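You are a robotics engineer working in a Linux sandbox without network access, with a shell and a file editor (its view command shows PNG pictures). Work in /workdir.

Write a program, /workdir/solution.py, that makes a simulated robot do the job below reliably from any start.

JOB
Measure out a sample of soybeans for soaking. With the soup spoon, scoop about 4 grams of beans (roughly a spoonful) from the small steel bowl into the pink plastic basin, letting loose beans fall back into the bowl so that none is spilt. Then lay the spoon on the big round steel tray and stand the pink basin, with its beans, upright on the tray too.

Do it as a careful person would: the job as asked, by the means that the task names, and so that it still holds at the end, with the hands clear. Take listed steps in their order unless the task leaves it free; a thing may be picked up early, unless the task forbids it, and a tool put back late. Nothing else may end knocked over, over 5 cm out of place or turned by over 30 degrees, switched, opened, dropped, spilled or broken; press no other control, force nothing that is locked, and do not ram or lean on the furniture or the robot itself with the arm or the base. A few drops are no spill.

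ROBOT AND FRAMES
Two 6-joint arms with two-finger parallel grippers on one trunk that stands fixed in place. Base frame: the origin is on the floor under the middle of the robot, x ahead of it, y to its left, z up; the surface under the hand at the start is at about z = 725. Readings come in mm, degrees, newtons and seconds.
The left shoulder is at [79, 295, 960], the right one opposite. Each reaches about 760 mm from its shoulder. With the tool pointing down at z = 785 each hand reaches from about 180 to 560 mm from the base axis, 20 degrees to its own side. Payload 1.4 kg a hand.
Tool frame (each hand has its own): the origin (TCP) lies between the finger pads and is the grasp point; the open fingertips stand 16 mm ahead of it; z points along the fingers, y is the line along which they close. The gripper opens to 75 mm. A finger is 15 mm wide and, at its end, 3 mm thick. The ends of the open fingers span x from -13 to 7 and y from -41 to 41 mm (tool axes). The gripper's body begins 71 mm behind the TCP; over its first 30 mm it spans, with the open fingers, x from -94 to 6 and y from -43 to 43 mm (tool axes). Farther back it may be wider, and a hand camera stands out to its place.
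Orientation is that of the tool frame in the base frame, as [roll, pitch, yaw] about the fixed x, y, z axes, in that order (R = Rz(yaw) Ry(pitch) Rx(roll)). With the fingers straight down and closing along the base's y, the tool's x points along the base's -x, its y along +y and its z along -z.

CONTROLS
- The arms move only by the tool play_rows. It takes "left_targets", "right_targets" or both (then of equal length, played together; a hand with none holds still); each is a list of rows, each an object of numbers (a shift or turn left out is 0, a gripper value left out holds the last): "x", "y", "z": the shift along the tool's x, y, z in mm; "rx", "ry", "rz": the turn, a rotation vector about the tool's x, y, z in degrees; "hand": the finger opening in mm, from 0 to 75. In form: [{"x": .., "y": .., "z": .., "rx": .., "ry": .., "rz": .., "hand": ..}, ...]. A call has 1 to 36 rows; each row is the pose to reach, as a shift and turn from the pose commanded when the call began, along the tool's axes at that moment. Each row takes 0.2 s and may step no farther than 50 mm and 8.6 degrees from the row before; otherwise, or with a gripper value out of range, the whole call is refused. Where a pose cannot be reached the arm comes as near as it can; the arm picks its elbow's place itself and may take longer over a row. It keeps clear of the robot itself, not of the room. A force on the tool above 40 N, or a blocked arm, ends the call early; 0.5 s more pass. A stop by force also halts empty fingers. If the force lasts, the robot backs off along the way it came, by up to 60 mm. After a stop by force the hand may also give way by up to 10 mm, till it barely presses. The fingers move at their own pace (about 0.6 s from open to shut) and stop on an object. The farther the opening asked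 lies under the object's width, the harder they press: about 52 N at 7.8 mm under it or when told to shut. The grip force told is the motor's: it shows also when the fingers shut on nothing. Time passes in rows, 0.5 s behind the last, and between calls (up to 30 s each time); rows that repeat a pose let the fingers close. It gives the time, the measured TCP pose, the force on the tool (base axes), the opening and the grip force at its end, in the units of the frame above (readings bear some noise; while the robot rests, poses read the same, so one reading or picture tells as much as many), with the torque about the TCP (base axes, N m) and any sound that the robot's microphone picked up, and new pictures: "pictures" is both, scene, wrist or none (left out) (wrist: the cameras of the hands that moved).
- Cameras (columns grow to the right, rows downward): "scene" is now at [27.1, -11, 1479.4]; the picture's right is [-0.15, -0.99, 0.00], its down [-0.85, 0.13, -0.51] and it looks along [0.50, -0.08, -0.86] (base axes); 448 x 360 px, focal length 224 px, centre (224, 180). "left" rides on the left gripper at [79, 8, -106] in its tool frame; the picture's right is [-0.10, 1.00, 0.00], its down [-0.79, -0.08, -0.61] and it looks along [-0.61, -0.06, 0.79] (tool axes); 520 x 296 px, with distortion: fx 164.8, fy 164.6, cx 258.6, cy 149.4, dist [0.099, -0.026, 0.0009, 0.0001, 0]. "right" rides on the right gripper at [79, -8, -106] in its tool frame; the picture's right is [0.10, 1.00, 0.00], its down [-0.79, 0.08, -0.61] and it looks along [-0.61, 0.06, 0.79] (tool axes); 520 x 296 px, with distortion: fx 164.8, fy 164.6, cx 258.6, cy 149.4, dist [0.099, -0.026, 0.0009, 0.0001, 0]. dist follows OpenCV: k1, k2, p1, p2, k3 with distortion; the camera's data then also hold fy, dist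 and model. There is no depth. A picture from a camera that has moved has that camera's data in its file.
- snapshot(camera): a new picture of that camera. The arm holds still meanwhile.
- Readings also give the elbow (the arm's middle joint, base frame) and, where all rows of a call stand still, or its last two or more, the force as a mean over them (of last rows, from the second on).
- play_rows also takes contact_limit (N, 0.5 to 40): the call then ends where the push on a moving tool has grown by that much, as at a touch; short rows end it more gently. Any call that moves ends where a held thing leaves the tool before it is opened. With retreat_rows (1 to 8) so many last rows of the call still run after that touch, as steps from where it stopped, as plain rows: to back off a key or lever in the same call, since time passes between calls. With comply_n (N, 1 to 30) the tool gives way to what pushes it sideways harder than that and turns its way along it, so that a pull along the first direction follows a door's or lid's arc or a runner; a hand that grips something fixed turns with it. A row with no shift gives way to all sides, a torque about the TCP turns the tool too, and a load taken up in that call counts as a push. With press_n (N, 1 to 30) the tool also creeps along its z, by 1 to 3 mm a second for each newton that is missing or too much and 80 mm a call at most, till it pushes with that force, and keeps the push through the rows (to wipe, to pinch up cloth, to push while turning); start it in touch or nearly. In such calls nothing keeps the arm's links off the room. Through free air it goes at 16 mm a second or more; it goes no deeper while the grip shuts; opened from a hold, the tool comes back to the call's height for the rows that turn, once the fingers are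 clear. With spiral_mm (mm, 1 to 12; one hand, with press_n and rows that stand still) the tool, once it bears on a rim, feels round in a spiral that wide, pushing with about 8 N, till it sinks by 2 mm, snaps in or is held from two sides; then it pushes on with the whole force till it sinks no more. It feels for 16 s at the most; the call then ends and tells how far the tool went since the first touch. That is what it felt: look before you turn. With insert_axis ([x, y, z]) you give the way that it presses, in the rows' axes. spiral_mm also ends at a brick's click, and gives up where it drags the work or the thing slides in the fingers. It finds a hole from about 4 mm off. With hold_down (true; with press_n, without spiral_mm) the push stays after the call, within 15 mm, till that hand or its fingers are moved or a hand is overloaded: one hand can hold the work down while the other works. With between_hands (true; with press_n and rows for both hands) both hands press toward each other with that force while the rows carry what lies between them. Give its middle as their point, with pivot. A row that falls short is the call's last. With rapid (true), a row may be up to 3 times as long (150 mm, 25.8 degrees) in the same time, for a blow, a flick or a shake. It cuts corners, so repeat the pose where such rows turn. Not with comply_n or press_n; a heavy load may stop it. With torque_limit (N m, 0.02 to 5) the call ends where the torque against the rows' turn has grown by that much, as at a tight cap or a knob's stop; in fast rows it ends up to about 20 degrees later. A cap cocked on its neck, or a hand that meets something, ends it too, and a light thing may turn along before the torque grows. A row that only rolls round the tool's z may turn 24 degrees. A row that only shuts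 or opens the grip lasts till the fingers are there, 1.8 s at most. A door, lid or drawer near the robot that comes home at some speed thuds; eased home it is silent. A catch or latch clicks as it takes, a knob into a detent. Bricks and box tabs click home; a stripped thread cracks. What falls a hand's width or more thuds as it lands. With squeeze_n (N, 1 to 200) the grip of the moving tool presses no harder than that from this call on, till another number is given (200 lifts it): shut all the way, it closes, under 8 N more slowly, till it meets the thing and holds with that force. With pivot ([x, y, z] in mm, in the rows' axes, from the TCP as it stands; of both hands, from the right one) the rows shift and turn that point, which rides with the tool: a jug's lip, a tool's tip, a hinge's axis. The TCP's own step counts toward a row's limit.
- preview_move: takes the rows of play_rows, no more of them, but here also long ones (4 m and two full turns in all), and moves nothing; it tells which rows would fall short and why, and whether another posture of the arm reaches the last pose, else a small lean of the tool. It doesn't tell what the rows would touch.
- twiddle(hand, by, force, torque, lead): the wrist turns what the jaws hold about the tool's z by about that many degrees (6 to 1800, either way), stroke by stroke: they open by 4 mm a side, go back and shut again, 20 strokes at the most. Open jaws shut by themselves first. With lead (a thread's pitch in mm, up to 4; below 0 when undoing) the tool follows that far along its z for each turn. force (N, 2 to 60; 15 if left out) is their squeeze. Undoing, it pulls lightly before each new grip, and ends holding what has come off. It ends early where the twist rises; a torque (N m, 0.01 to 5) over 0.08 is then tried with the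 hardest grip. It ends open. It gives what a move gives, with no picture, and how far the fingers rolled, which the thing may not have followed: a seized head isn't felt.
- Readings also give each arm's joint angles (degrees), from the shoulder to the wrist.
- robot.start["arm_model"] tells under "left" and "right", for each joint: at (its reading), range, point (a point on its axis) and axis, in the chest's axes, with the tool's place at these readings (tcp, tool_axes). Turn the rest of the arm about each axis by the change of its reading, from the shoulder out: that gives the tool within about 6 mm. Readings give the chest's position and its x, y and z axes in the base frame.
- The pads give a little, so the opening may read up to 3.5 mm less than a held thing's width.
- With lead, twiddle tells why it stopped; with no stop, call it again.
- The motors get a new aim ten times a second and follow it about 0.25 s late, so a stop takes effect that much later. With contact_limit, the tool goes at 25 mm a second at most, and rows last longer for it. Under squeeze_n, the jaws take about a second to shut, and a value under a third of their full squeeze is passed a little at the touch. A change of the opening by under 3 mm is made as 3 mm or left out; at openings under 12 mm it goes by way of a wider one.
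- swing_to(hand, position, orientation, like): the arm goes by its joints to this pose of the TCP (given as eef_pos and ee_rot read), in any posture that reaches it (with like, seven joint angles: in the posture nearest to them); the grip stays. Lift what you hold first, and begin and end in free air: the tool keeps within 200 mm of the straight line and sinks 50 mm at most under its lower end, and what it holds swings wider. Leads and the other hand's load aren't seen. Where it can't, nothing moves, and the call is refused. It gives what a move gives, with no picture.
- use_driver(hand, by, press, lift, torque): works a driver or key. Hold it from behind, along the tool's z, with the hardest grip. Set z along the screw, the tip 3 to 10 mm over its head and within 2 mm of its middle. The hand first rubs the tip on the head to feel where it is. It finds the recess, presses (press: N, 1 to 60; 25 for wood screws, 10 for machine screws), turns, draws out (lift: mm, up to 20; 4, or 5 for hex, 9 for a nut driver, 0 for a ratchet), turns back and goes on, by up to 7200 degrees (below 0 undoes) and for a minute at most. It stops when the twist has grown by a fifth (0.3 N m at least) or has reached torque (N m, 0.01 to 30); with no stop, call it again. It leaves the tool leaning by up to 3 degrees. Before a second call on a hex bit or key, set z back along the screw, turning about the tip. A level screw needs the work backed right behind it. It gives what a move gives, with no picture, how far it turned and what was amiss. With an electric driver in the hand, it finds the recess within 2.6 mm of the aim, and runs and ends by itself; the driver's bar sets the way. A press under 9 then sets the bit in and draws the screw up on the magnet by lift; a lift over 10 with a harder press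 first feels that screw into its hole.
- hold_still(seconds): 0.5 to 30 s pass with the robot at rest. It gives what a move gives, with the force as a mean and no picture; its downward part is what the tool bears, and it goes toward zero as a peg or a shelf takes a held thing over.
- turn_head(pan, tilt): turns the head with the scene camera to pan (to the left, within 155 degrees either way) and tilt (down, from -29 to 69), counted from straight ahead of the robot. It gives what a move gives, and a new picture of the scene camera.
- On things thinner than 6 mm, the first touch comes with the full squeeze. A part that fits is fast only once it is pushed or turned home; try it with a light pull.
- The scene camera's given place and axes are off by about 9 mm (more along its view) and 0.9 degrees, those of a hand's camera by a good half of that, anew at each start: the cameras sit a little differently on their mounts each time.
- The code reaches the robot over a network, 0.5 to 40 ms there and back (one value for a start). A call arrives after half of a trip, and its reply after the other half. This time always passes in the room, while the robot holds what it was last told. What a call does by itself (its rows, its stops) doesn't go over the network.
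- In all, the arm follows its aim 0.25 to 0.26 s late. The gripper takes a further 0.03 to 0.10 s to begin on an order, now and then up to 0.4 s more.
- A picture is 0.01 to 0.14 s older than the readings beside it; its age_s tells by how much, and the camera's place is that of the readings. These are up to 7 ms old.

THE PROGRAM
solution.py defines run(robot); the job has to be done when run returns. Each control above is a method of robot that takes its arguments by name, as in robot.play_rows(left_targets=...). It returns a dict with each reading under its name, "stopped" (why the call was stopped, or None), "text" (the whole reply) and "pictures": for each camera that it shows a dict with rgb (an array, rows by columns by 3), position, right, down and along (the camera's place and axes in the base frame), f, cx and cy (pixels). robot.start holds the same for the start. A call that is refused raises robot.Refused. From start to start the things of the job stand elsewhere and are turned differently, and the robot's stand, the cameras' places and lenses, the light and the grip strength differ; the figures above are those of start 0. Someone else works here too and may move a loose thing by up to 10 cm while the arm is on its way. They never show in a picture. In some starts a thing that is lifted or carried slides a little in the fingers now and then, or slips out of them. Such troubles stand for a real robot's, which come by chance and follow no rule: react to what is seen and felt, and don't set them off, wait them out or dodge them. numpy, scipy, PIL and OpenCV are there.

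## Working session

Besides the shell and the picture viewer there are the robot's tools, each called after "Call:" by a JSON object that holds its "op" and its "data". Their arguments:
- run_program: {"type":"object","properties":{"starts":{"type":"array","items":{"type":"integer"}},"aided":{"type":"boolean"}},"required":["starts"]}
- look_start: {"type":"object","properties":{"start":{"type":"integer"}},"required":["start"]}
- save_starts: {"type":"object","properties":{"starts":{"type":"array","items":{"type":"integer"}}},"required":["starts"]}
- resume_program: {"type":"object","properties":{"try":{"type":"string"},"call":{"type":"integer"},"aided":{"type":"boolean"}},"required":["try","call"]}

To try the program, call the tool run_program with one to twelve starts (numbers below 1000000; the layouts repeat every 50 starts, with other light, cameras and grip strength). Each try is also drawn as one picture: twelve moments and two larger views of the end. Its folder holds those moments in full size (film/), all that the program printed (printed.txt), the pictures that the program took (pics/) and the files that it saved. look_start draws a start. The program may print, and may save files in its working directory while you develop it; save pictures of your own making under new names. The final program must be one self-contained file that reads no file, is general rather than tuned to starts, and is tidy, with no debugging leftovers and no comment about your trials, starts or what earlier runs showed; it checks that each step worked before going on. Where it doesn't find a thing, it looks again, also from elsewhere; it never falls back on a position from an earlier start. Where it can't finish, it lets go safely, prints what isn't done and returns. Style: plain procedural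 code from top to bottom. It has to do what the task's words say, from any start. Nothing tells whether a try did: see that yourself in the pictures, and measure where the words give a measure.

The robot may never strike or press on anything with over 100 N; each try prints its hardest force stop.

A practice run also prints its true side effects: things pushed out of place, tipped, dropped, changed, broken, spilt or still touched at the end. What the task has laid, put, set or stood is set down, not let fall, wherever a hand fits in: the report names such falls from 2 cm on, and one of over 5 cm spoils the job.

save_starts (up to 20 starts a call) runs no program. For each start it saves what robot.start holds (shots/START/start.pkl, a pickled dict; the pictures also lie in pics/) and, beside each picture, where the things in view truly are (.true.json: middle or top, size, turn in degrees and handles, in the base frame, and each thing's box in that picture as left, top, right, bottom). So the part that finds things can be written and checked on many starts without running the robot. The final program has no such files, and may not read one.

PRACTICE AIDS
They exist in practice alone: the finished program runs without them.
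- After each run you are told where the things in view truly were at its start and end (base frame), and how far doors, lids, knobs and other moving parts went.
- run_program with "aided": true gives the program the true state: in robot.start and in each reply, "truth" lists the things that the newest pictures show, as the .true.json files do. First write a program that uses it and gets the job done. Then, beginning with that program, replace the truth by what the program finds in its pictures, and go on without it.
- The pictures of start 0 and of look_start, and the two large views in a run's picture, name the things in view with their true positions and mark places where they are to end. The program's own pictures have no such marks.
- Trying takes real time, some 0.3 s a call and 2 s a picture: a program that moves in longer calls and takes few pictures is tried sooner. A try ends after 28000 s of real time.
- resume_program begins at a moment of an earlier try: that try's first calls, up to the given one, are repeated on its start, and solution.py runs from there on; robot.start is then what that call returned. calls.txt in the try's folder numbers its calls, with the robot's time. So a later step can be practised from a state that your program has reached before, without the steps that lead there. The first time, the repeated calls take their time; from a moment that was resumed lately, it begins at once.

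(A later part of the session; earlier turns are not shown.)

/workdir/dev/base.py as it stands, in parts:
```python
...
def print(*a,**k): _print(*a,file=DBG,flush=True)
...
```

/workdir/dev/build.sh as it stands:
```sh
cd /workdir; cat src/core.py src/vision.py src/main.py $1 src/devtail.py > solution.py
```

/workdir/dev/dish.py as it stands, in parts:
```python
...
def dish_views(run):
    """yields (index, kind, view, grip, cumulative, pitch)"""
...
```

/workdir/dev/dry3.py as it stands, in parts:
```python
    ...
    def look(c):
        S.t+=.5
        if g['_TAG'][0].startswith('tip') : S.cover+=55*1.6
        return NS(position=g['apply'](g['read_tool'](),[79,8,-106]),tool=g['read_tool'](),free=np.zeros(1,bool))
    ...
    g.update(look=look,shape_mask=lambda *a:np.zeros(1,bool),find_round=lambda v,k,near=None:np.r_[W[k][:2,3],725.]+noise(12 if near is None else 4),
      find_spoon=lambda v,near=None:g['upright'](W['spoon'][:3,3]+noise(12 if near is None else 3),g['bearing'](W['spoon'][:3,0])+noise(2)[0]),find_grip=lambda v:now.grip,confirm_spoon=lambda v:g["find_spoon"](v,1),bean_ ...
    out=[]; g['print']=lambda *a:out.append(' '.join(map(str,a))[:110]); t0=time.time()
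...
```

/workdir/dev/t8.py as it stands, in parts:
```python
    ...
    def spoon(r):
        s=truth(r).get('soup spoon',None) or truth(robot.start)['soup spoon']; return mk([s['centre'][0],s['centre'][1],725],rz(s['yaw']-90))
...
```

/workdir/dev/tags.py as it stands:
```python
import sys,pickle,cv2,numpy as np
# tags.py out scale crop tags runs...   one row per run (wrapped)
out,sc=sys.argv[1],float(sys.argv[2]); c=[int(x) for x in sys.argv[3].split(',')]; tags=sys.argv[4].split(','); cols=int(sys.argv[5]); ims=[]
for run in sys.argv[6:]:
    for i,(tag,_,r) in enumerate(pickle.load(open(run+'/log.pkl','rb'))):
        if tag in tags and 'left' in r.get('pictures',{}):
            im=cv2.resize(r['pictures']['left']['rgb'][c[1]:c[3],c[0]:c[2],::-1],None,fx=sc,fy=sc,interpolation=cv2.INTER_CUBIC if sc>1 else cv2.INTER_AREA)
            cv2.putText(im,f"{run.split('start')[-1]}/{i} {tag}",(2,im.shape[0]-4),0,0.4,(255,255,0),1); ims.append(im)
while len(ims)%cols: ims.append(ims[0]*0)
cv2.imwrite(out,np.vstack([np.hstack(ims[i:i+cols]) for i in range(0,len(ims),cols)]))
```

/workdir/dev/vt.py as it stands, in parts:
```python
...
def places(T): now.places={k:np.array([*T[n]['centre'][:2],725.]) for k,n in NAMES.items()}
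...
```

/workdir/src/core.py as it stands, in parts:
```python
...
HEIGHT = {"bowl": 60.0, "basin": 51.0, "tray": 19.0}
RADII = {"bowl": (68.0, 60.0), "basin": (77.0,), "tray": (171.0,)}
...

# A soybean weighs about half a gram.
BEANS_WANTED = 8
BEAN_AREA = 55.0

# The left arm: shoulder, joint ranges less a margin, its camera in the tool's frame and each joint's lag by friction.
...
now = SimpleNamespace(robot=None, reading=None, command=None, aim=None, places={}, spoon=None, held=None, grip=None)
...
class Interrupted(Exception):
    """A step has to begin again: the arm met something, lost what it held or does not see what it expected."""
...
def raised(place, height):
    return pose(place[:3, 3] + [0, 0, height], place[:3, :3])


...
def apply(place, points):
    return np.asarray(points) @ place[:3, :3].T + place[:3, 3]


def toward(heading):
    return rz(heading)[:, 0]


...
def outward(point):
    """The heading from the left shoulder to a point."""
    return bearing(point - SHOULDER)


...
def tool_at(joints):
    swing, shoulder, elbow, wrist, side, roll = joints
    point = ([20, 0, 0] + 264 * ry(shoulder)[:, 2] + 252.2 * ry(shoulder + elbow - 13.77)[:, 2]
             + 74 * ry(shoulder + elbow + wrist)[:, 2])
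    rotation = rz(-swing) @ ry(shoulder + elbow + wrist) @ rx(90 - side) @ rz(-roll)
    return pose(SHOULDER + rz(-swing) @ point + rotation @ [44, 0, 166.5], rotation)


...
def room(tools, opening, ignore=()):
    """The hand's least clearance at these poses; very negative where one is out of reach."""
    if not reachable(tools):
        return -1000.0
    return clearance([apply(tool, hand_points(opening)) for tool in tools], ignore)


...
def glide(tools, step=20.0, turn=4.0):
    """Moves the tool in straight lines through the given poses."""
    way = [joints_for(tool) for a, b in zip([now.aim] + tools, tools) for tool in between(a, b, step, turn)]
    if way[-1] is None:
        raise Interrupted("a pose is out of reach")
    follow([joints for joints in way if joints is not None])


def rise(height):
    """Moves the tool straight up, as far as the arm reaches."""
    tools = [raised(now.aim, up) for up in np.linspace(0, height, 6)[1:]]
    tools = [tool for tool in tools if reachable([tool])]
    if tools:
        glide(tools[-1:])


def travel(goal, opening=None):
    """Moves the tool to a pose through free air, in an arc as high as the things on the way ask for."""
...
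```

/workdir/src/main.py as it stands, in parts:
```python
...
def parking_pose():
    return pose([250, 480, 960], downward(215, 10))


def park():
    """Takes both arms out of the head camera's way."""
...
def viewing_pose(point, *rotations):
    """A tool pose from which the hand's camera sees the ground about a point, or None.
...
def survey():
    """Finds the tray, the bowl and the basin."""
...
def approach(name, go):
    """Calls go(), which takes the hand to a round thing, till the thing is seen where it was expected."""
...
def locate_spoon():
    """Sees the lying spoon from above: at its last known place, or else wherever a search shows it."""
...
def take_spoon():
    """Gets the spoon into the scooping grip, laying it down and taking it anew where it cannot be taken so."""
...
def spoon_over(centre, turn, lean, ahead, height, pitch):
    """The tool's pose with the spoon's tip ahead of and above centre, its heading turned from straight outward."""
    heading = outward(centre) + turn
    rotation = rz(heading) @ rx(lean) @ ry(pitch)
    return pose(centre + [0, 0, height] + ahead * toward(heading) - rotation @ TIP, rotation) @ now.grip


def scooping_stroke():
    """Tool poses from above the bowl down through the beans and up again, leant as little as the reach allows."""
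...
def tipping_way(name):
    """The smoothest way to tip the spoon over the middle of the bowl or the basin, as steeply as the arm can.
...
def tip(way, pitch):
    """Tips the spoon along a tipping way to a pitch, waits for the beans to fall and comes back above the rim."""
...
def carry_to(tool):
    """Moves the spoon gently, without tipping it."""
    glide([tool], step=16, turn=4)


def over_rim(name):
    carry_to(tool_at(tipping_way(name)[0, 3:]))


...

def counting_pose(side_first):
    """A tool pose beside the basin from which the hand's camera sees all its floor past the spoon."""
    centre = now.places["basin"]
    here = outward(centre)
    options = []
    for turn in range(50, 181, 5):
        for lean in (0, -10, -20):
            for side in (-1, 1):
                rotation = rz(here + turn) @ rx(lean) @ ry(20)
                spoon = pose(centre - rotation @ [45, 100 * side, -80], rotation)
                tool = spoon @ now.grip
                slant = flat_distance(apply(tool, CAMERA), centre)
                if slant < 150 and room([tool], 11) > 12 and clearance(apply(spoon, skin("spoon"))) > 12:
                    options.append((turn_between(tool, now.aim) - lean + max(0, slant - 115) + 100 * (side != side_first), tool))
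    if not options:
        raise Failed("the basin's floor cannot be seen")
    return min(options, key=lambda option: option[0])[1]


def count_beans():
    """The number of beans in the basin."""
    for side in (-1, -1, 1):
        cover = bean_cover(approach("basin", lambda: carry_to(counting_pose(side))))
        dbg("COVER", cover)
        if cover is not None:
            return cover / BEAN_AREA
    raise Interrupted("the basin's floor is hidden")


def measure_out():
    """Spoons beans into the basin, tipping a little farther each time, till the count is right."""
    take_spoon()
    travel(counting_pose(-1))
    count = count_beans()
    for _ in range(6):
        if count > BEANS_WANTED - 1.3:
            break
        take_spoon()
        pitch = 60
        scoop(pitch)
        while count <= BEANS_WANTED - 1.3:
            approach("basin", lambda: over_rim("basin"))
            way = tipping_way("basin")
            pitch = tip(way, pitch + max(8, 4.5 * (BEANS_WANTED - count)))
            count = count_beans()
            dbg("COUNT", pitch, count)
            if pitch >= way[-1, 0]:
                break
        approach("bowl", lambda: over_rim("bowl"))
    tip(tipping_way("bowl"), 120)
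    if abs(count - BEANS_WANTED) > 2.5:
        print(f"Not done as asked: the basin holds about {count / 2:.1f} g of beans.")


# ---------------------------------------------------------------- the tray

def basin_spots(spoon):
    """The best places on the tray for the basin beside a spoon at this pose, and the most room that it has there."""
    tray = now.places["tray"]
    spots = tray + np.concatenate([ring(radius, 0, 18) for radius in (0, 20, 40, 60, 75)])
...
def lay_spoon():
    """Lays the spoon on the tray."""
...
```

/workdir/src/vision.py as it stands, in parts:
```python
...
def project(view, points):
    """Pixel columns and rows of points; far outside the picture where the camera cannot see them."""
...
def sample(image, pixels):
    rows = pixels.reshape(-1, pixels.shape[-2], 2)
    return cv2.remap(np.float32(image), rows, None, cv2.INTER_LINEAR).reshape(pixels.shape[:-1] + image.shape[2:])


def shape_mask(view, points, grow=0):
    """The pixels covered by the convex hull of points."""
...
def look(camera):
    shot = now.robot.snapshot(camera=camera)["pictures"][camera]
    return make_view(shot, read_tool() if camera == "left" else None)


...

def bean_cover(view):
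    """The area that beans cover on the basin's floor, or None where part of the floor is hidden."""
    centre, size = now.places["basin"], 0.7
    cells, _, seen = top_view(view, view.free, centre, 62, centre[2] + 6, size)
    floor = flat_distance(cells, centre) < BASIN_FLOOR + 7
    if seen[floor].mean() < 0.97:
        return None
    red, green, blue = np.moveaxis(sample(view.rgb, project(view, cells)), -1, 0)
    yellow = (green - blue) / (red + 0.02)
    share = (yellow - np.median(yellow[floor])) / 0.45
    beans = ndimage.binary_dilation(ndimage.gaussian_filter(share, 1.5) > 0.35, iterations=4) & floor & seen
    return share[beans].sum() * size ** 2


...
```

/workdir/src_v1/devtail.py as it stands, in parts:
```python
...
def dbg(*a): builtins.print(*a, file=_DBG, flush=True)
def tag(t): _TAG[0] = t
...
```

```bash
cd /workdir; python3 - <<'E'
def sub(path, old, new):
    s=open(path).read()
    assert s.count(old)==1, (path, old, s.count(old))
    open(path,'w').write(s.replace(old,new))
C,V,M='src/core.py','src/vision.py','src/main.py'
sub(V,'''def bean_cover(view):
    """The area that beans cover on the basin's floor, or None where part of the floor is hidden."""''','''def beans_in_spoon(view):
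    """The number of beans in the held spoon, by the area of its dish that is yellower than the grey fingers."""
    size = 0.5
    x, y = np.meshgrid(np.arange(34, 68, size), np.arange(-20, 20, size))
    cells = np.stack([x, y, np.full(x.shape, 11)], -1)
    colours = sample(view.rgb, project(view, apply(view.tool @ np.linalg.inv(now.grip), cells)))
    fingers = view.rgb[shape_mask(view, apply(view.tool, [(0, side, z) for side in (-20, 20) for z in (-35, -70)]))]
    fingers = fingers[fingers[:, 1] < np.percentile(fingers[:, 1], 70)].mean(0)
    yellow = [np.log((rgb[..., 0] + rgb[..., 1] + 0.02) / (2 * rgb[..., 2] + 0.02))
              for rgb in (cv2.GaussianBlur(colours, (0, 0), 0.8), fingers)]
    share = np.clip((yellow[0] - yellow[1] - 0.26) / 0.12, 0, 1)
    return share[np.hypot((x - 41.5) / 26, y / 19.8) < 0.97].sum() * size ** 2 / BEAN_AREA


def beans_in_basin(view):
    """The number of beans in the basin, by the area that they cover; None where part of its floor is hidden."""''')
sub(V,'return share[beans].sum() * size ** 2\n','return share[beans].sum() * size ** 2 / BEAN_AREA\n')
s=open(M).read()
a=s.index('def over_rim('); b=s.index('def counting_pose(')
s=s[:a]+'''def hold_over(name):
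    """Takes the spoon to above the bowl or the basin and gives the number of beans in it."""
    load = beans_in_spoon(approach(name, lambda: carry_to(tool_at(tipping_way(name)[0, 3:]))))
    dbg("LOAD", name, f"{load:.1f}")
    return load


def scoop():
    """Takes a spoonful and leans it sideways, farther than on the way to the basin, so that loose beans fall back."""
    approach("bowl", lambda: travel(scooping_stroke()[0]))
    stroke = scooping_stroke()
    tag("scoop")
    glide(stroke[1:2])
    glide(stroke[2:], step=7, turn=3.5)
    way = tipping_way("bowl")
    lean = min(tipping_way("basin")[0, 2], way[0, 2]) - 10
    glide([tool_at(way[1, 3:])], step=12)
    sideways = spoon_over(now.places["bowl"], way[1, 1], lean, 0, HEIGHT["bowl"], 35)
    if room([sideways], 11) > 5:
        glide([sideways])


def shed(most):
    """Tips the spoonful over the bowl, more steeply each time, till at most so many beans are left.

    Gives the last pitch, or None if that leaves no beans or too many.
    """
    way, pitch = tipping_way("bowl")[1:], 53
    while pitch < way[-1, 0]:
        pitch = tip(way, pitch + 7)
        load = hold_over("bowl")
        if load <= most:
            return pitch if load > 0.6 else None
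        way = tipping_way("bowl")
    return None


'''+s[b:]
a=s.index('def count_beans('); b=s.index('# ---------------------------------------------------------------- the tray')
s=s[:a]+'''def count_beans():
    """The number of beans in the basin."""
    for side in (-1, -1, 1):
        count = beans_in_basin(approach("basin", lambda: carry_to(counting_pose(side))))
        dbg("COVER", count)
        if count is not None:
            return count
    raise Interrupted("the basin's floor is hidden")


def pour(pitch, count):
    """Tips the spoon over the basin from a pitch on, by steps if it holds more than is wanted. Gives the new count."""
    while count < BEANS_WANTED - 1:
        spare = count + hold_over("basin") - BEANS_WANTED
        way = tipping_way("basin")
        if pitch >= way[-1, 0] or spare > 1 + BEANS_WANTED - count:
            break
        pitch = tip(way, pitch + (7 if spare > 1 else 60))
        count = count_beans()
        dbg("COUNT", pitch, count)
    return count


def measure_out():
    """Spoons beans into the basin till the count is right, and tips the rest back into the bowl."""
    take_spoon()
    travel(counting_pose(-1))
    count = count_beans()
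    for attempt in range(8):
        if count > BEANS_WANTED - 1.9:
            break
        take_spoon()
        scoop()
        pitch = shed(BEANS_WANTED + 2.5 + attempt / 2 - count)
        if pitch is not None:
            count = pour(pitch, count)
    if hold_over("bowl") > 0.5:
        tip(tipping_way("bowl"), 120)
    dbg("FINAL", count)
    if abs(count - BEANS_WANTED) > 3:
        print(f"Not done as asked: the basin holds about {count * BEAN_MASS:.1f} g of beans.")


'''+s[b:]
open(M,'w').write(s)
sub(C,'''# A soybean weighs about half a gram.
BEANS_WANTED = 8
BEAN_AREA = 55.0
''','''# A bean's mass in grams and the area that it covers.
BEAN_MASS, BEAN_AREA = 0.55, 56.0
BEANS_WANTED = 4 / BEAN_MASS
''')
E
cat > dev/t17.py <<'E'

def run(robot):
    now.robot, now.reading = robot, robot.start
    park(); survey(); take_spoon()
    tray = now.places["tray"]; HEIGHT["tray"] = 24
    for k in range(3):
        now.places["tray"] = tray
        scoop(); pitch = shed(30)
        now.places["tray"] = tray - 70 * toward(outward(tray) + 50 * (k - 1))
        way = tipping_way("tray")
        rise(20); glide([raised(tool_at(way[0, 3:]), 50), tool_at(way[0, 3:])], step=16)
        tip(way, 110); rise(70); tag("pile"); look("left")
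    for d in ((0, 0), (20, 20)):
        travel(raised(viewing_pose(tray - 50 * toward(outward(tray)) + [*d, 0]), 0)); tag("pile"); look("left")
E
python3 - <<'E'
import os; os.chdir('/workdir'); exec(open('dev/dish.py').read().split("if __name__")[0])
stuck={'0':(3,1),'15':(3,3),'3':(5,4),'30':(2,2),'36':(0,0),'7':(1,1)}
for r in stuck:
    o=[]
    for i,kind,v,g,rem,pitch,sc in dish_views(f'runs/024_start{r}'):
        if kind=='rim': now.grip=g; o.append(f'{rem+stuck[r][sc]:.0f}:{beans_in_spoon(v):.1f}')
    print(r,' '.join(o))
E
sh dev/build.sh dev/t17.py
```

```text
0 16:12.3 16:13.4 15:14.0 7:6.3 7:6.3 7:6.1 3:3.2 9:7.7 9:7.4 7:5.6 7:5.5 6:4.5 6:4.7 1:0.7 1:0.8
15 11:12.8 9:10.8 9:11.0 9:11.1 6:6.4 5:5.9 4:4.6 3:3.2 8:7.7 7:7.6 6:6.4 5:5.6 4:4.4 4:4.2 3:2.8 3:3.0
3 18:13.0 18:12.2 17:12.1 11:9.2 5:4.2 5:4.1 5:4.0 19:12.9 19:12.8 20:13.0 11:7.5 11:7.0 4:2.6 5:3.0 4:2.8
30 16:14.7 16:14.6 14:12.8 10:9.7 10:9.5 2:1.8 2:2.0 2:2.0 10:8.2 8:8.0 8:7.8 7:6.9 6:5.1 6:5.0 2:2.1 2:2.2
36 7:6.0 5:5.1 5:5.2 5:5.2 5:5.1 5:5.1 0:0.0 0:0.0 6:5.2 6:5.3 6:5.4 6:5.4 5:5.3 6:5.4 0:0.0 0:0.0
7 15:11.4 14:10.9 12:9.7 10:8.8 3:1.4 3:1.7 1:0.6 1:0.6 8:6.0 8:6.6 8:6.6 8:6.4 5:3.3 4:3.4 1:0.7 1:0.7
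```

Call:
{"op": "run_program", "data": {"starts": [17,22], "aided": true}}

```text
start 17: the program ran to its end; ended at 137 s after 76 calls; force stops 0; side effects: spoon is still touched; picture: runs/025_start17/film.png
truly, at the start (base frame, mm): soup spoon middle [331.0, 104.0, 731.0], turned -32.0 degrees; steel bowl middle [470.0, 50.0, 755.0], turned 90.0 degrees; plastic basin middle [554.0, 290.0, 751.0], turned 30.0 degrees; round tray middle [410.0, -178.0, 735.0], turned 90.0 degrees
truly, at the end (base frame, mm): soup spoon middle [357.0, -137.0, 823.0], turned 109.0 degrees; steel bowl middle [470.0, 50.0, 755.0], turned 90.0 degrees; plastic basin middle [554.0, 290.0, 751.0], turned 30.0 degrees; round tray middle [410.0, -178.0, 735.0], turned 90.0 degrees; tea cup middle [451.0, -619.0, 781.0], turned 90.0 degrees; tea cup middle [458.0, -695.0, 781.0], turned 90.0 degrees; tea tray middle [565.0, -550.0, 742.0], turned 87.0 degrees; tea cup middle [522.0, -698.0, 781.0], turned 90.0 degrees

start 22: the program ran to its end; ended at 146 s after 77 calls; force stops 0; side effects: spoon is still touched; picture: runs/025_start22/film.png
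truly, at the start (base frame, mm): soup spoon middle [332.0, 349.0, 731.0], turned 32.0 degrees; steel bowl middle [480.0, 156.0, 755.0], turned 104.0 degrees; plastic basin middle [684.0, 234.0, 751.0], turned 171.0 degrees; round tray middle [460.0, -178.0, 735.0], turned 90.0 degrees
truly, at the end (base frame, mm): soup spoon middle [416.0, -94.0, 816.0], turned 114.0 degrees; plastic basin middle [684.0, 234.0, 751.0], turned 171.0 degrees; round tray middle [460.0, -178.0, 735.0], turned 90.0 degrees; tea cup middle [502.0, -619.0, 781.0], turned 90.0 degrees; tea cup middle [508.0, -695.0, 781.0], turned 90.0 degrees
```

```bash
cd /workdir; grep -h -E "LOAD|RECOVER" runs/025_start*/dbg.txt; python3 dev/tags.py dev/m0.png 1.5 60,0,460,200 pile 3 runs/025_start17 runs/025_start22
```

```text
LOAD bowl 10.2
LOAD bowl 5.4
LOAD bowl 6.9
LOAD bowl 7.0
LOAD bowl 7.7
LOAD bowl 4.1
```

View /workdir/dev/m0.png

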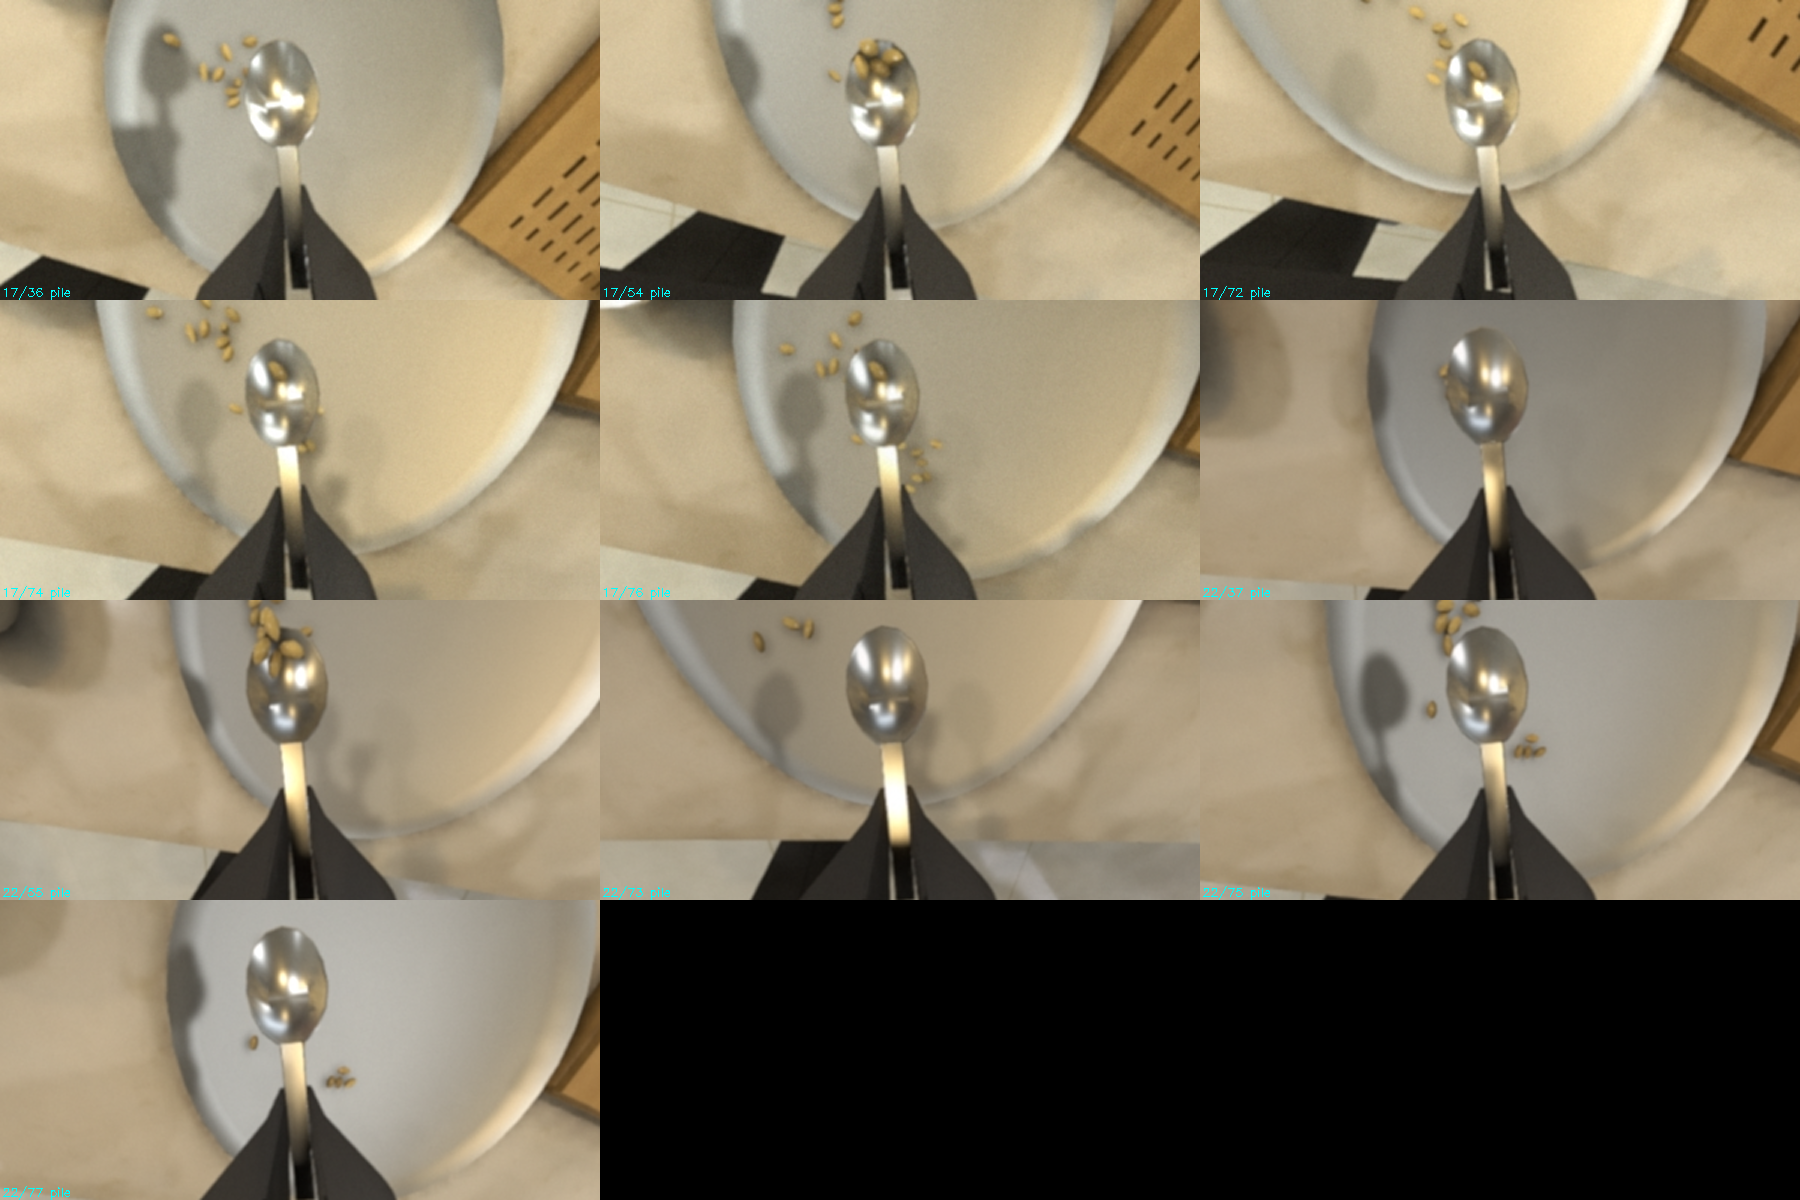

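```bash
cd /workdir; cat > dev/t17.py <<'E'

def run(robot):
    now.robot, now.reading = robot, robot.start
    park(); survey(); locate_spoon(); pile = now.spoon[:3, 3].copy(); take_spoon()
    n = 4 if pile[1] < 200 else 2
    pile = np.array([350.0, 300, 725]) if pile[1] < 200 else np.array([365.0, 330, 725])
    HEIGHT["pile"] = 20; RADII["pile"] = (1.0,)
    for k in range(n):
        scoop(); pitch = shed(30)
        now.places["pile"] = pile + 30 * toward(90 * k)
        way = tipping_way("pile"); del now.places["pile"]
        rise(20); glide([raised(tool_at(way[0, 3:]), 60), tool_at(way[0, 3:])], step=16)
        tip(way, 110); rise(70)
    lay_spoon()
    for d in ((0, 0), (-25, 25), (25, -25)):
        travel(viewing_pose(pile + [*d, 0]), opening=75); tag("pile"); look("left")
    travel(parking_pose()); look("scene")
E
sh dev/build.sh dev/t17.py
```

```text
(no output)
```

Call:
{"op": "run_program", "data": {"starts": [17,22], "aided": true}}

```text
start 17: the program ran to its end; ended at 231 s after 140 calls; force stops 0; side effects: spilled 10 ml or g; something was spilt; picture: runs/026_start17/film.png
truly, at the start (base frame, mm): soup spoon middle [331.0, 104.0, 731.0], turned -32.0 degrees; steel bowl middle [470.0, 50.0, 755.0], turned 90.0 degrees; plastic basin middle [554.0, 290.0, 751.0], turned 30.0 degrees; round tray middle [410.0, -178.0, 735.0], turned 90.0 degrees
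truly, at the end (base frame, mm): soup spoon middle [443.0, -144.0, 735.0], turned 102.0 degrees; steel bowl middle [470.0, 50.0, 755.0], turned 90.0 degrees; plastic basin middle [554.0, 290.0, 751.0], turned 30.0 degrees; round tray middle [410.0, -178.0, 735.0], turned 90.0 degrees; tea cup middle [451.0, -619.0, 781.0], turned 90.0 degrees; tea cup middle [458.0, -695.0, 781.0], turned 90.0 degrees; tea tray middle [565.0, -550.0, 742.0], turned 87.0 degrees; tea cup middle [522.0, -698.0, 781.0], turned 90.0 degrees

start 22: the program ran to its end; ended at 126 s after 71 calls; force stops 0; side effects: spilled 4 ml or g; something was spilt; picture: runs/026_start22/film.png
truly, at the start (base frame, mm): soup spoon middle [332.0, 349.0, 731.0], turned 32.0 degrees; steel bowl middle [480.0, 156.0, 755.0], turned 104.0 degrees; plastic basin middle [684.0, 234.0, 751.0], turned 171.0 degrees; round tray middle [460.0, -178.0, 735.0], turned 90.0 degrees
truly, at the end (base frame, mm): soup spoon middle [500.0, -138.0, 735.0], turned 104.0 degrees; steel bowl middle [480.0, 156.0, 755.0], turned 104.0 degrees; plastic basin middle [684.0, 234.0, 751.0], turned 171.0 degrees; round tray middle [461.0, -178.0, 735.0], turned 90.0 degrees; tea cup middle [502.0, -619.0, 781.0], turned 90.0 degrees; tea cup middle [508.0, -695.0, 781.0], turned 90.0 degrees
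```

```bash
cd /workdir; grep -h -E "LOAD|RECOVER" runs/026_start*/dbg.txt; python3 dev/tags.py dev/m0.png 2.4 130,0,390,200 pile 3 runs/026_start17 runs/026_start22
```

```text
LOAD bowl 10.6
LOAD bowl 7.1
LOAD bowl 9.0
LOAD bowl 5.9
LOAD bowl 7.1
LOAD bowl 2.7
```

View /workdir/dev/m0.png

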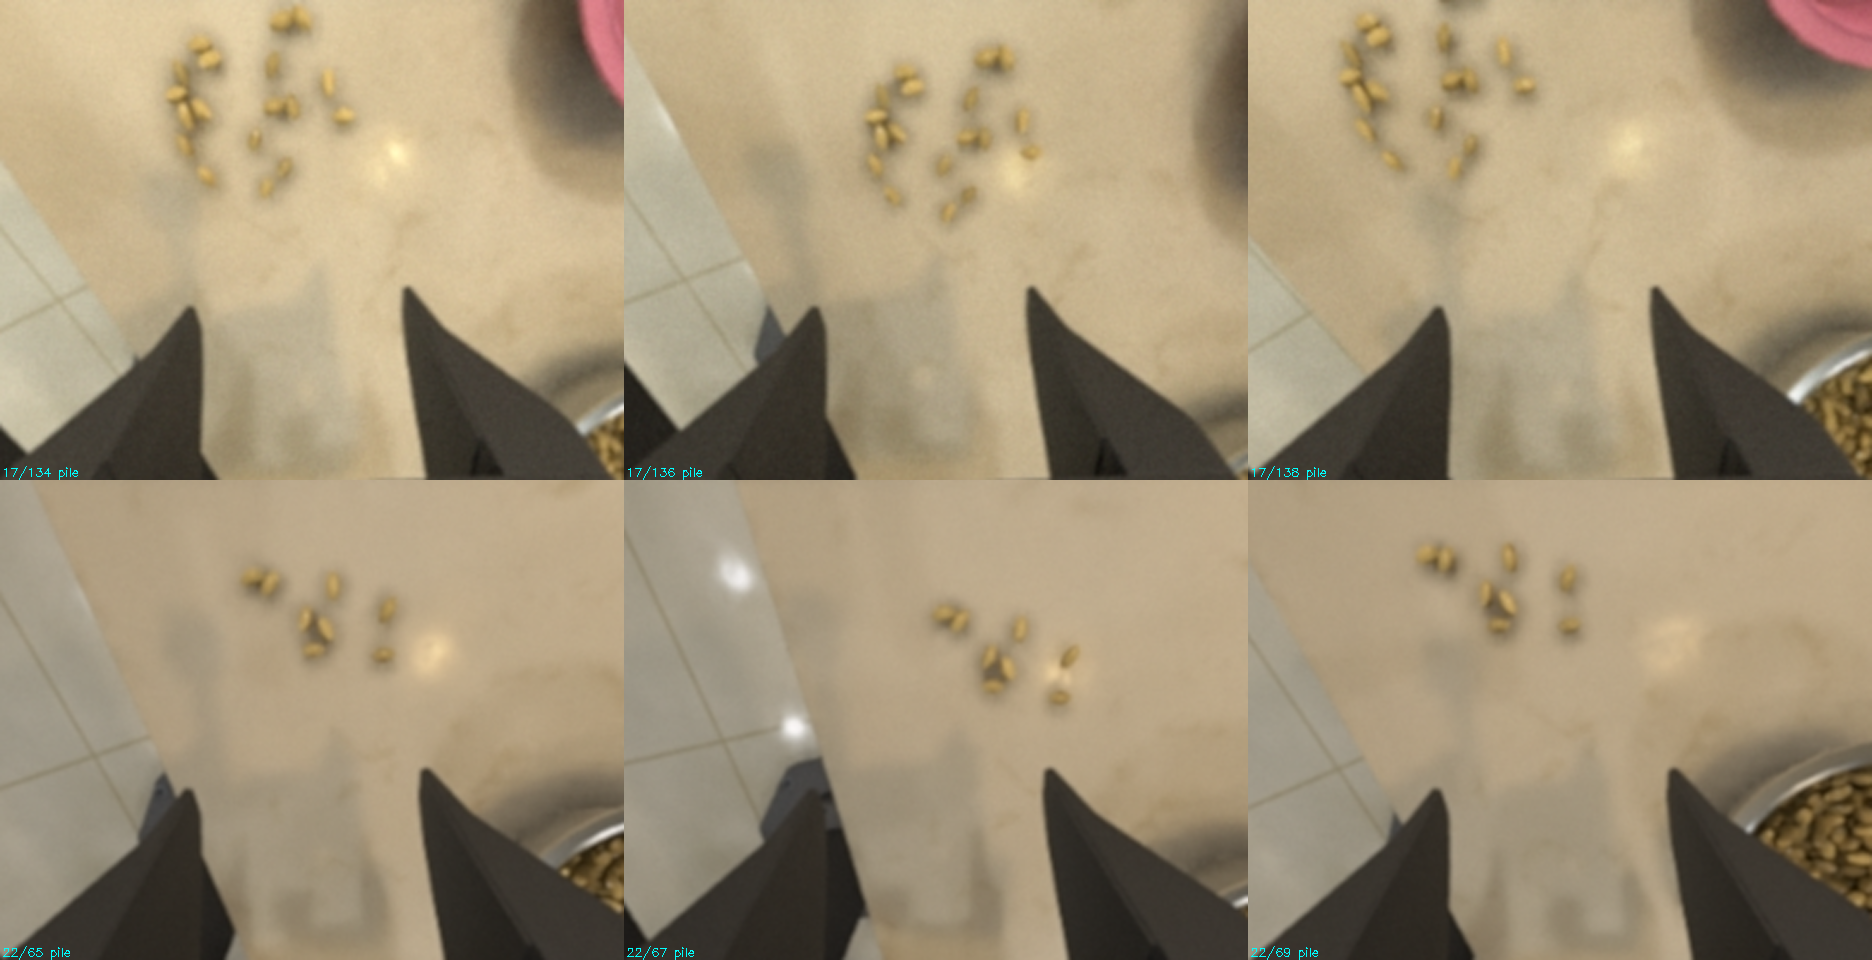

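```bash
cd /workdir; python3 - <<'E'
import os; os.chdir('/workdir'); exec(open('dev/dish.py').read().split("if __name__")[0])
stuck={'0':(3,1),'15':(3,3),'3':(5,4),'30':(2,2),'36':(0,0),'7':(1,1)}
D=[(r,v,g,rem+stuck[r][sc]) for r in stuck for i,kind,v,g,rem,pitch,sc in dish_views(f'runs/024_start{r}') if kind=='rim']
src=open('src/vision.py').read()
np.set_printoptions(precision=2)
for th in (.2,.23,.26,.29,.32):
  for rr in (0.97,1.05):
    exec(src.replace('- 0.26) /',f'- {th}) /').replace('< 0.97].sum',f'< {rr}].sum').replace('np.arange(34, 68, size), np.arange(-20, 20, size)','np.arange(34, 70, size), np.arange(-22, 22, size)')); A=[]
    for r,v,g,n in D: now.grip=g; A.append(beans_in_spoon(v)*BEAN_AREA)
    A=np.array(A); N=np.array([d[3] for d in D]); k=N<13; a=(A[k]@A[k])/(A[k]@N[k])
    print(th,rr,f'area {a:.0f} rms {np.std(A[k]/a-N[k]):.2f}',[f'{np.mean((A/a-N)[k&np.array([d[0]==r for d in D])]):.1f}' for r in stuck],np.sort(A[~k]/a)[:3])
E
```

```text
0.2 0.97 area 61 rms 0.98 ['-0.5', '1.1', '-1.2', '-0.1', '0.4', '-0.6'] [11.48 11.86 12.18]
0.2 1.05 area 64 rms 0.92 ['-0.4', '1.0', '-1.3', '-0.0', '0.4', '-0.6'] [11.31 11.79 12.15]
0.23 0.97 area 57 rms 1.00 ['-0.5', '1.1', '-1.4', '-0.1', '0.4', '-0.7'] [11.65 12.04 12.56]
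0.23 1.05 area 60 rms 0.96 ['-0.4', '1.0', '-1.4', '-0.0', '0.4', '-0.8'] [11.46 11.95 12.55]
0.26 0.97 area 53 rms 1.08 ['-0.5', '1.1', '-1.7', '-0.1', '0.3', '-0.9'] [11.65 12.11 12.92]
0.26 1.05 area 54 rms 1.05 ['-0.4', '1.0', '-1.7', '0.0', '0.4', '-0.9'] [11.45 12.   12.6 ]
0.29 0.97 area 47 rms 1.23 ['-0.5', '1.2', '-2.1', '-0.0', '0.2', '-1.1'] [11.54 12.05 12.32]
0.29 1.05 area 48 rms 1.21 ['-0.5', '1.1', '-2.1', '0.1', '0.3', '-1.2'] [11.34 11.92 12.05]
0.32 0.97 area 39 rms 1.45 ['-0.6', '1.3', '-2.7', '0.0', '0.1', '-1.5'] [11.3 11.6 11.6]
0.32 1.05 area 40 rms 1.44 ['-0.5', '1.2', '-2.7', '0.1', '0.1', '-1.6'] [11.11 11.38 11.38]
```

```bash
cd /workdir; python3 - <<'E'
def sub(path, old, new):
    s=open(path).read()
    assert s.count(old)==1, (path, old, s.count(old))
    open(path,'w').write(s.replace(old,new))
C,V,M='src/core.py','src/vision.py','src/main.py'
sub(V,'- 0.26) / 0.12','- 0.23) / 0.12')
sub(C,'0.55, 56.0','0.54, 56.0')
sub(M,'def scoop():','def scoop(deeper):')
sub(M,'''    glide(stroke[2:], step=7, turn=3.5)''','''    glide([raised(tool, -deeper) for tool in stroke[2:]], step=7, turn=3.5)''')
sub(M,'        scoop()\n','        scoop(min(2 * attempt, 6))\n')
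s=open('dev/dry3.py').read()
s=s.replace("bean_cover=lambda v:S.cover","beans_in_basin=lambda v:S.cover/55,beans_in_spoon=lambda v:max(0,10.5-S.cover/55)").replace("S.cover+=55*1.6","S.cover+=55*1.2")
open('dev/dry3.py','w').write(s)
E
sh dev/build.sh; (python3 -W ignore dev/dry3.py even jit > /tmp/e.txt 2>&1 & python3 -W ignore dev/dry3.py odd jit > /tmp/o.txt 2>&1; wait); sort -n /tmp/e.txt /tmp/o.txt | sed 's/relay.*tray /tray/' | cut -c1-150
```

```text
0 195s cpu6 (9, 'scoop') tray 25 pinch  0 1 0 20 h  775.0 [] []
1 194s cpu6 (9, 'scoop') tray 25 pinch  0 1 0 20 h  775.0 [] []
2 194s cpu7 (9, 'scoop') tray 25 pinch  -15 -1 0 20 h  775.0 [] []
3 182s cpu5 (9, 'scoop') tray 15. pinch  0 1 0 20 h  775.0 [] []
4 184s cpu6 (8, 'scoop') tray 25 pinch  0 1 0 20 h  775.0 [] []
5 187s cpu6 (8, 'scoop') tray 25 pinch  0 1 0 20 h  775.0 [] []
6 190s cpu6 (-9, 'lay') tray 6.8 pinch  0 1 0 20 h  775.0 [] []
7 188s cpu4 (9, 'scoop') tray 25 pinch  0 1 0 20 h  775.0 [] []
8 198s cpu6 (8, 'scoop') tray 25 pinch  0 1 0 20 h  775.0 [] []
9 174s cpu4 (-8, 'lay') tray 6.3 pinch  0 1 0 20 h  775.0 [] []
10 204s cpu5 (7, 'scoop') tray 15 pinch  0 1 0 20 h  775.0 [] []
11 204s cpu5 (8, 'scoop') tray 15 pinch  0 1 0 20 h  775.0 [] []
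12 204s cpu6 (9, 'scoop') tray 25 pinch  0 1 0 20 h  775.0 [] []
13 191s cpu6 (4, 'at bowl') tray 25 pinch  0 1 0 20 h  775.0 [] []
14 176s cpu6 (8, 'stand') tray 25 pinch  0 1 0 20 h  775.0 [] []
15 194s cpu4 (9, 'scoop') tray 15 pinch  0 1 0 20 h  775.0 [] []
16 194s cpu5 (7, 'scoop') tray 15 pinch  0 1 0 20 h  775.0 [] []
17 173s cpu6 (9, 'scoop') tray 25 pinch  0 1 0 20 h  775.0 [] []
18 175s cpu5 (9, 'scoop') tray 25 pinch  0 1 0 20 h  775.0 [] []
19 171s cpu5 (7, 'scoop') tray 15 pinch  0 1 0 20 h  775.0 [] []
20 197s cpu6 (9, 'scoop') tray 25 pinch  0 1 0 20 h  775.0 [] []
21 197s cpu6 (9, 'scoop') tray 25 pinch  0 1 0 20 h  775.0 [] []
22 177s cpu4 (9, 'scoop') tray 15 pinch  0 1 0 20 h  775.0 [] []
23 169s cpu6 (8, 'scoop') tray 25 pinch  0 1 0 20 h  775.0 [] []
24 182s cpu4 (8, 'scoop') tray 15 pinch  0 1 0 20 h  775.0 [] []
25 199s cpu9 (9, 'scoop') tray 25 pinch  -15 -1 0 20 h  775.0 [] []
26 170s cpu5 (8, 'scoop') tray 23. pinch  0 1 0 20 h  775.0 [] []
27 162s cpu6 (8, 'scoop') tray 25 pinch  0 1 0 20 h  775.0 [] []
28 208s cpu6 (8, 'scoop') tray 16. pinch  0 1 0 20 h  775.0 [] []
29 198s cpu4 (1, 'lay') tray 8.4 pinch  0 1 0 20 h  775.0 [] []
30 196s cpu4 (3, 'lay') tray 8.5 pinch  0 1 0 20 h  775.0 [] []
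31 199s cpu5 (9, 'scoop') tray 25 pinch  0 1 0 20 h  775.0 [] []
32 198s cpu5 (5, 'grasp') tray 15 pinch  0 1 0 20 h  775.0 [] []
33 195s cpu5 (6, 'scoop') tray 15 pinch  0 1 0 20 h  775.0 [] []
34 192s cpu6 (8, 'scoop') tray 25 pinch  0 1 0 20 h  775.0 [] []
35 204s cpu4 (9, 'scoop') tray 23. pinch  0 1 0 20 h  775.0 [] []
36 169s cpu5 (1, 'scoop') tray 25 pinch  0 1 0 20 h  775.0 [] []
37 178s cpu5 (9, 'scoop') tray 25 pinch  0 1 0 20 h  775.0 [] []
38 195s cpu6 (9, 'scoop') tray 25 pinch  0 1 0 20 h  775.0 [] []
39 196s cpu6 (9, 'scoop') tray 25 pinch  0 1 0 20 h  775.0 [] []
40 169s cpu5 (9, 'scoop') tray 25 pinch  0 1 0 20 h  775.0 [] []
41 195s cpu6 (9, 'scoop') tray 25 pinch  0 1 0 20 h  775.0 [] []
42 195s cpu5 (9, 'scoop') tray 25 pinch  0 1 0 20 h  775.0 [] []
43 198s cpu5 (9, 'scoop') tray 25 pinch  0 1 0 20 h  775.0 [] []
44 166s cpu6 (8, 'scoop') tray 15 pinch  0 1 0 20 h  775.0 [] []
45 197s cpu6 (9, 'scoop') tray 25 pinch  0 1 0 20 h  775.0 [] []
46 194s cpu4 (1, 'lay') tray 8.1 pinch  0 1 0 20 h  775.0 [] []
47 207s cpu5 (6, 'scoop') tray 16. pinch  0 1 0 20 h  775.0 [] []
48 189s cpu7 (9, 'lay') tray 15. pinch  0 -1 0 20 h  825.0 [] []
49 189s cpu6 (9, 'scoop') tray 25 pinch  0 1 0 20 h  775.0 [] []
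```

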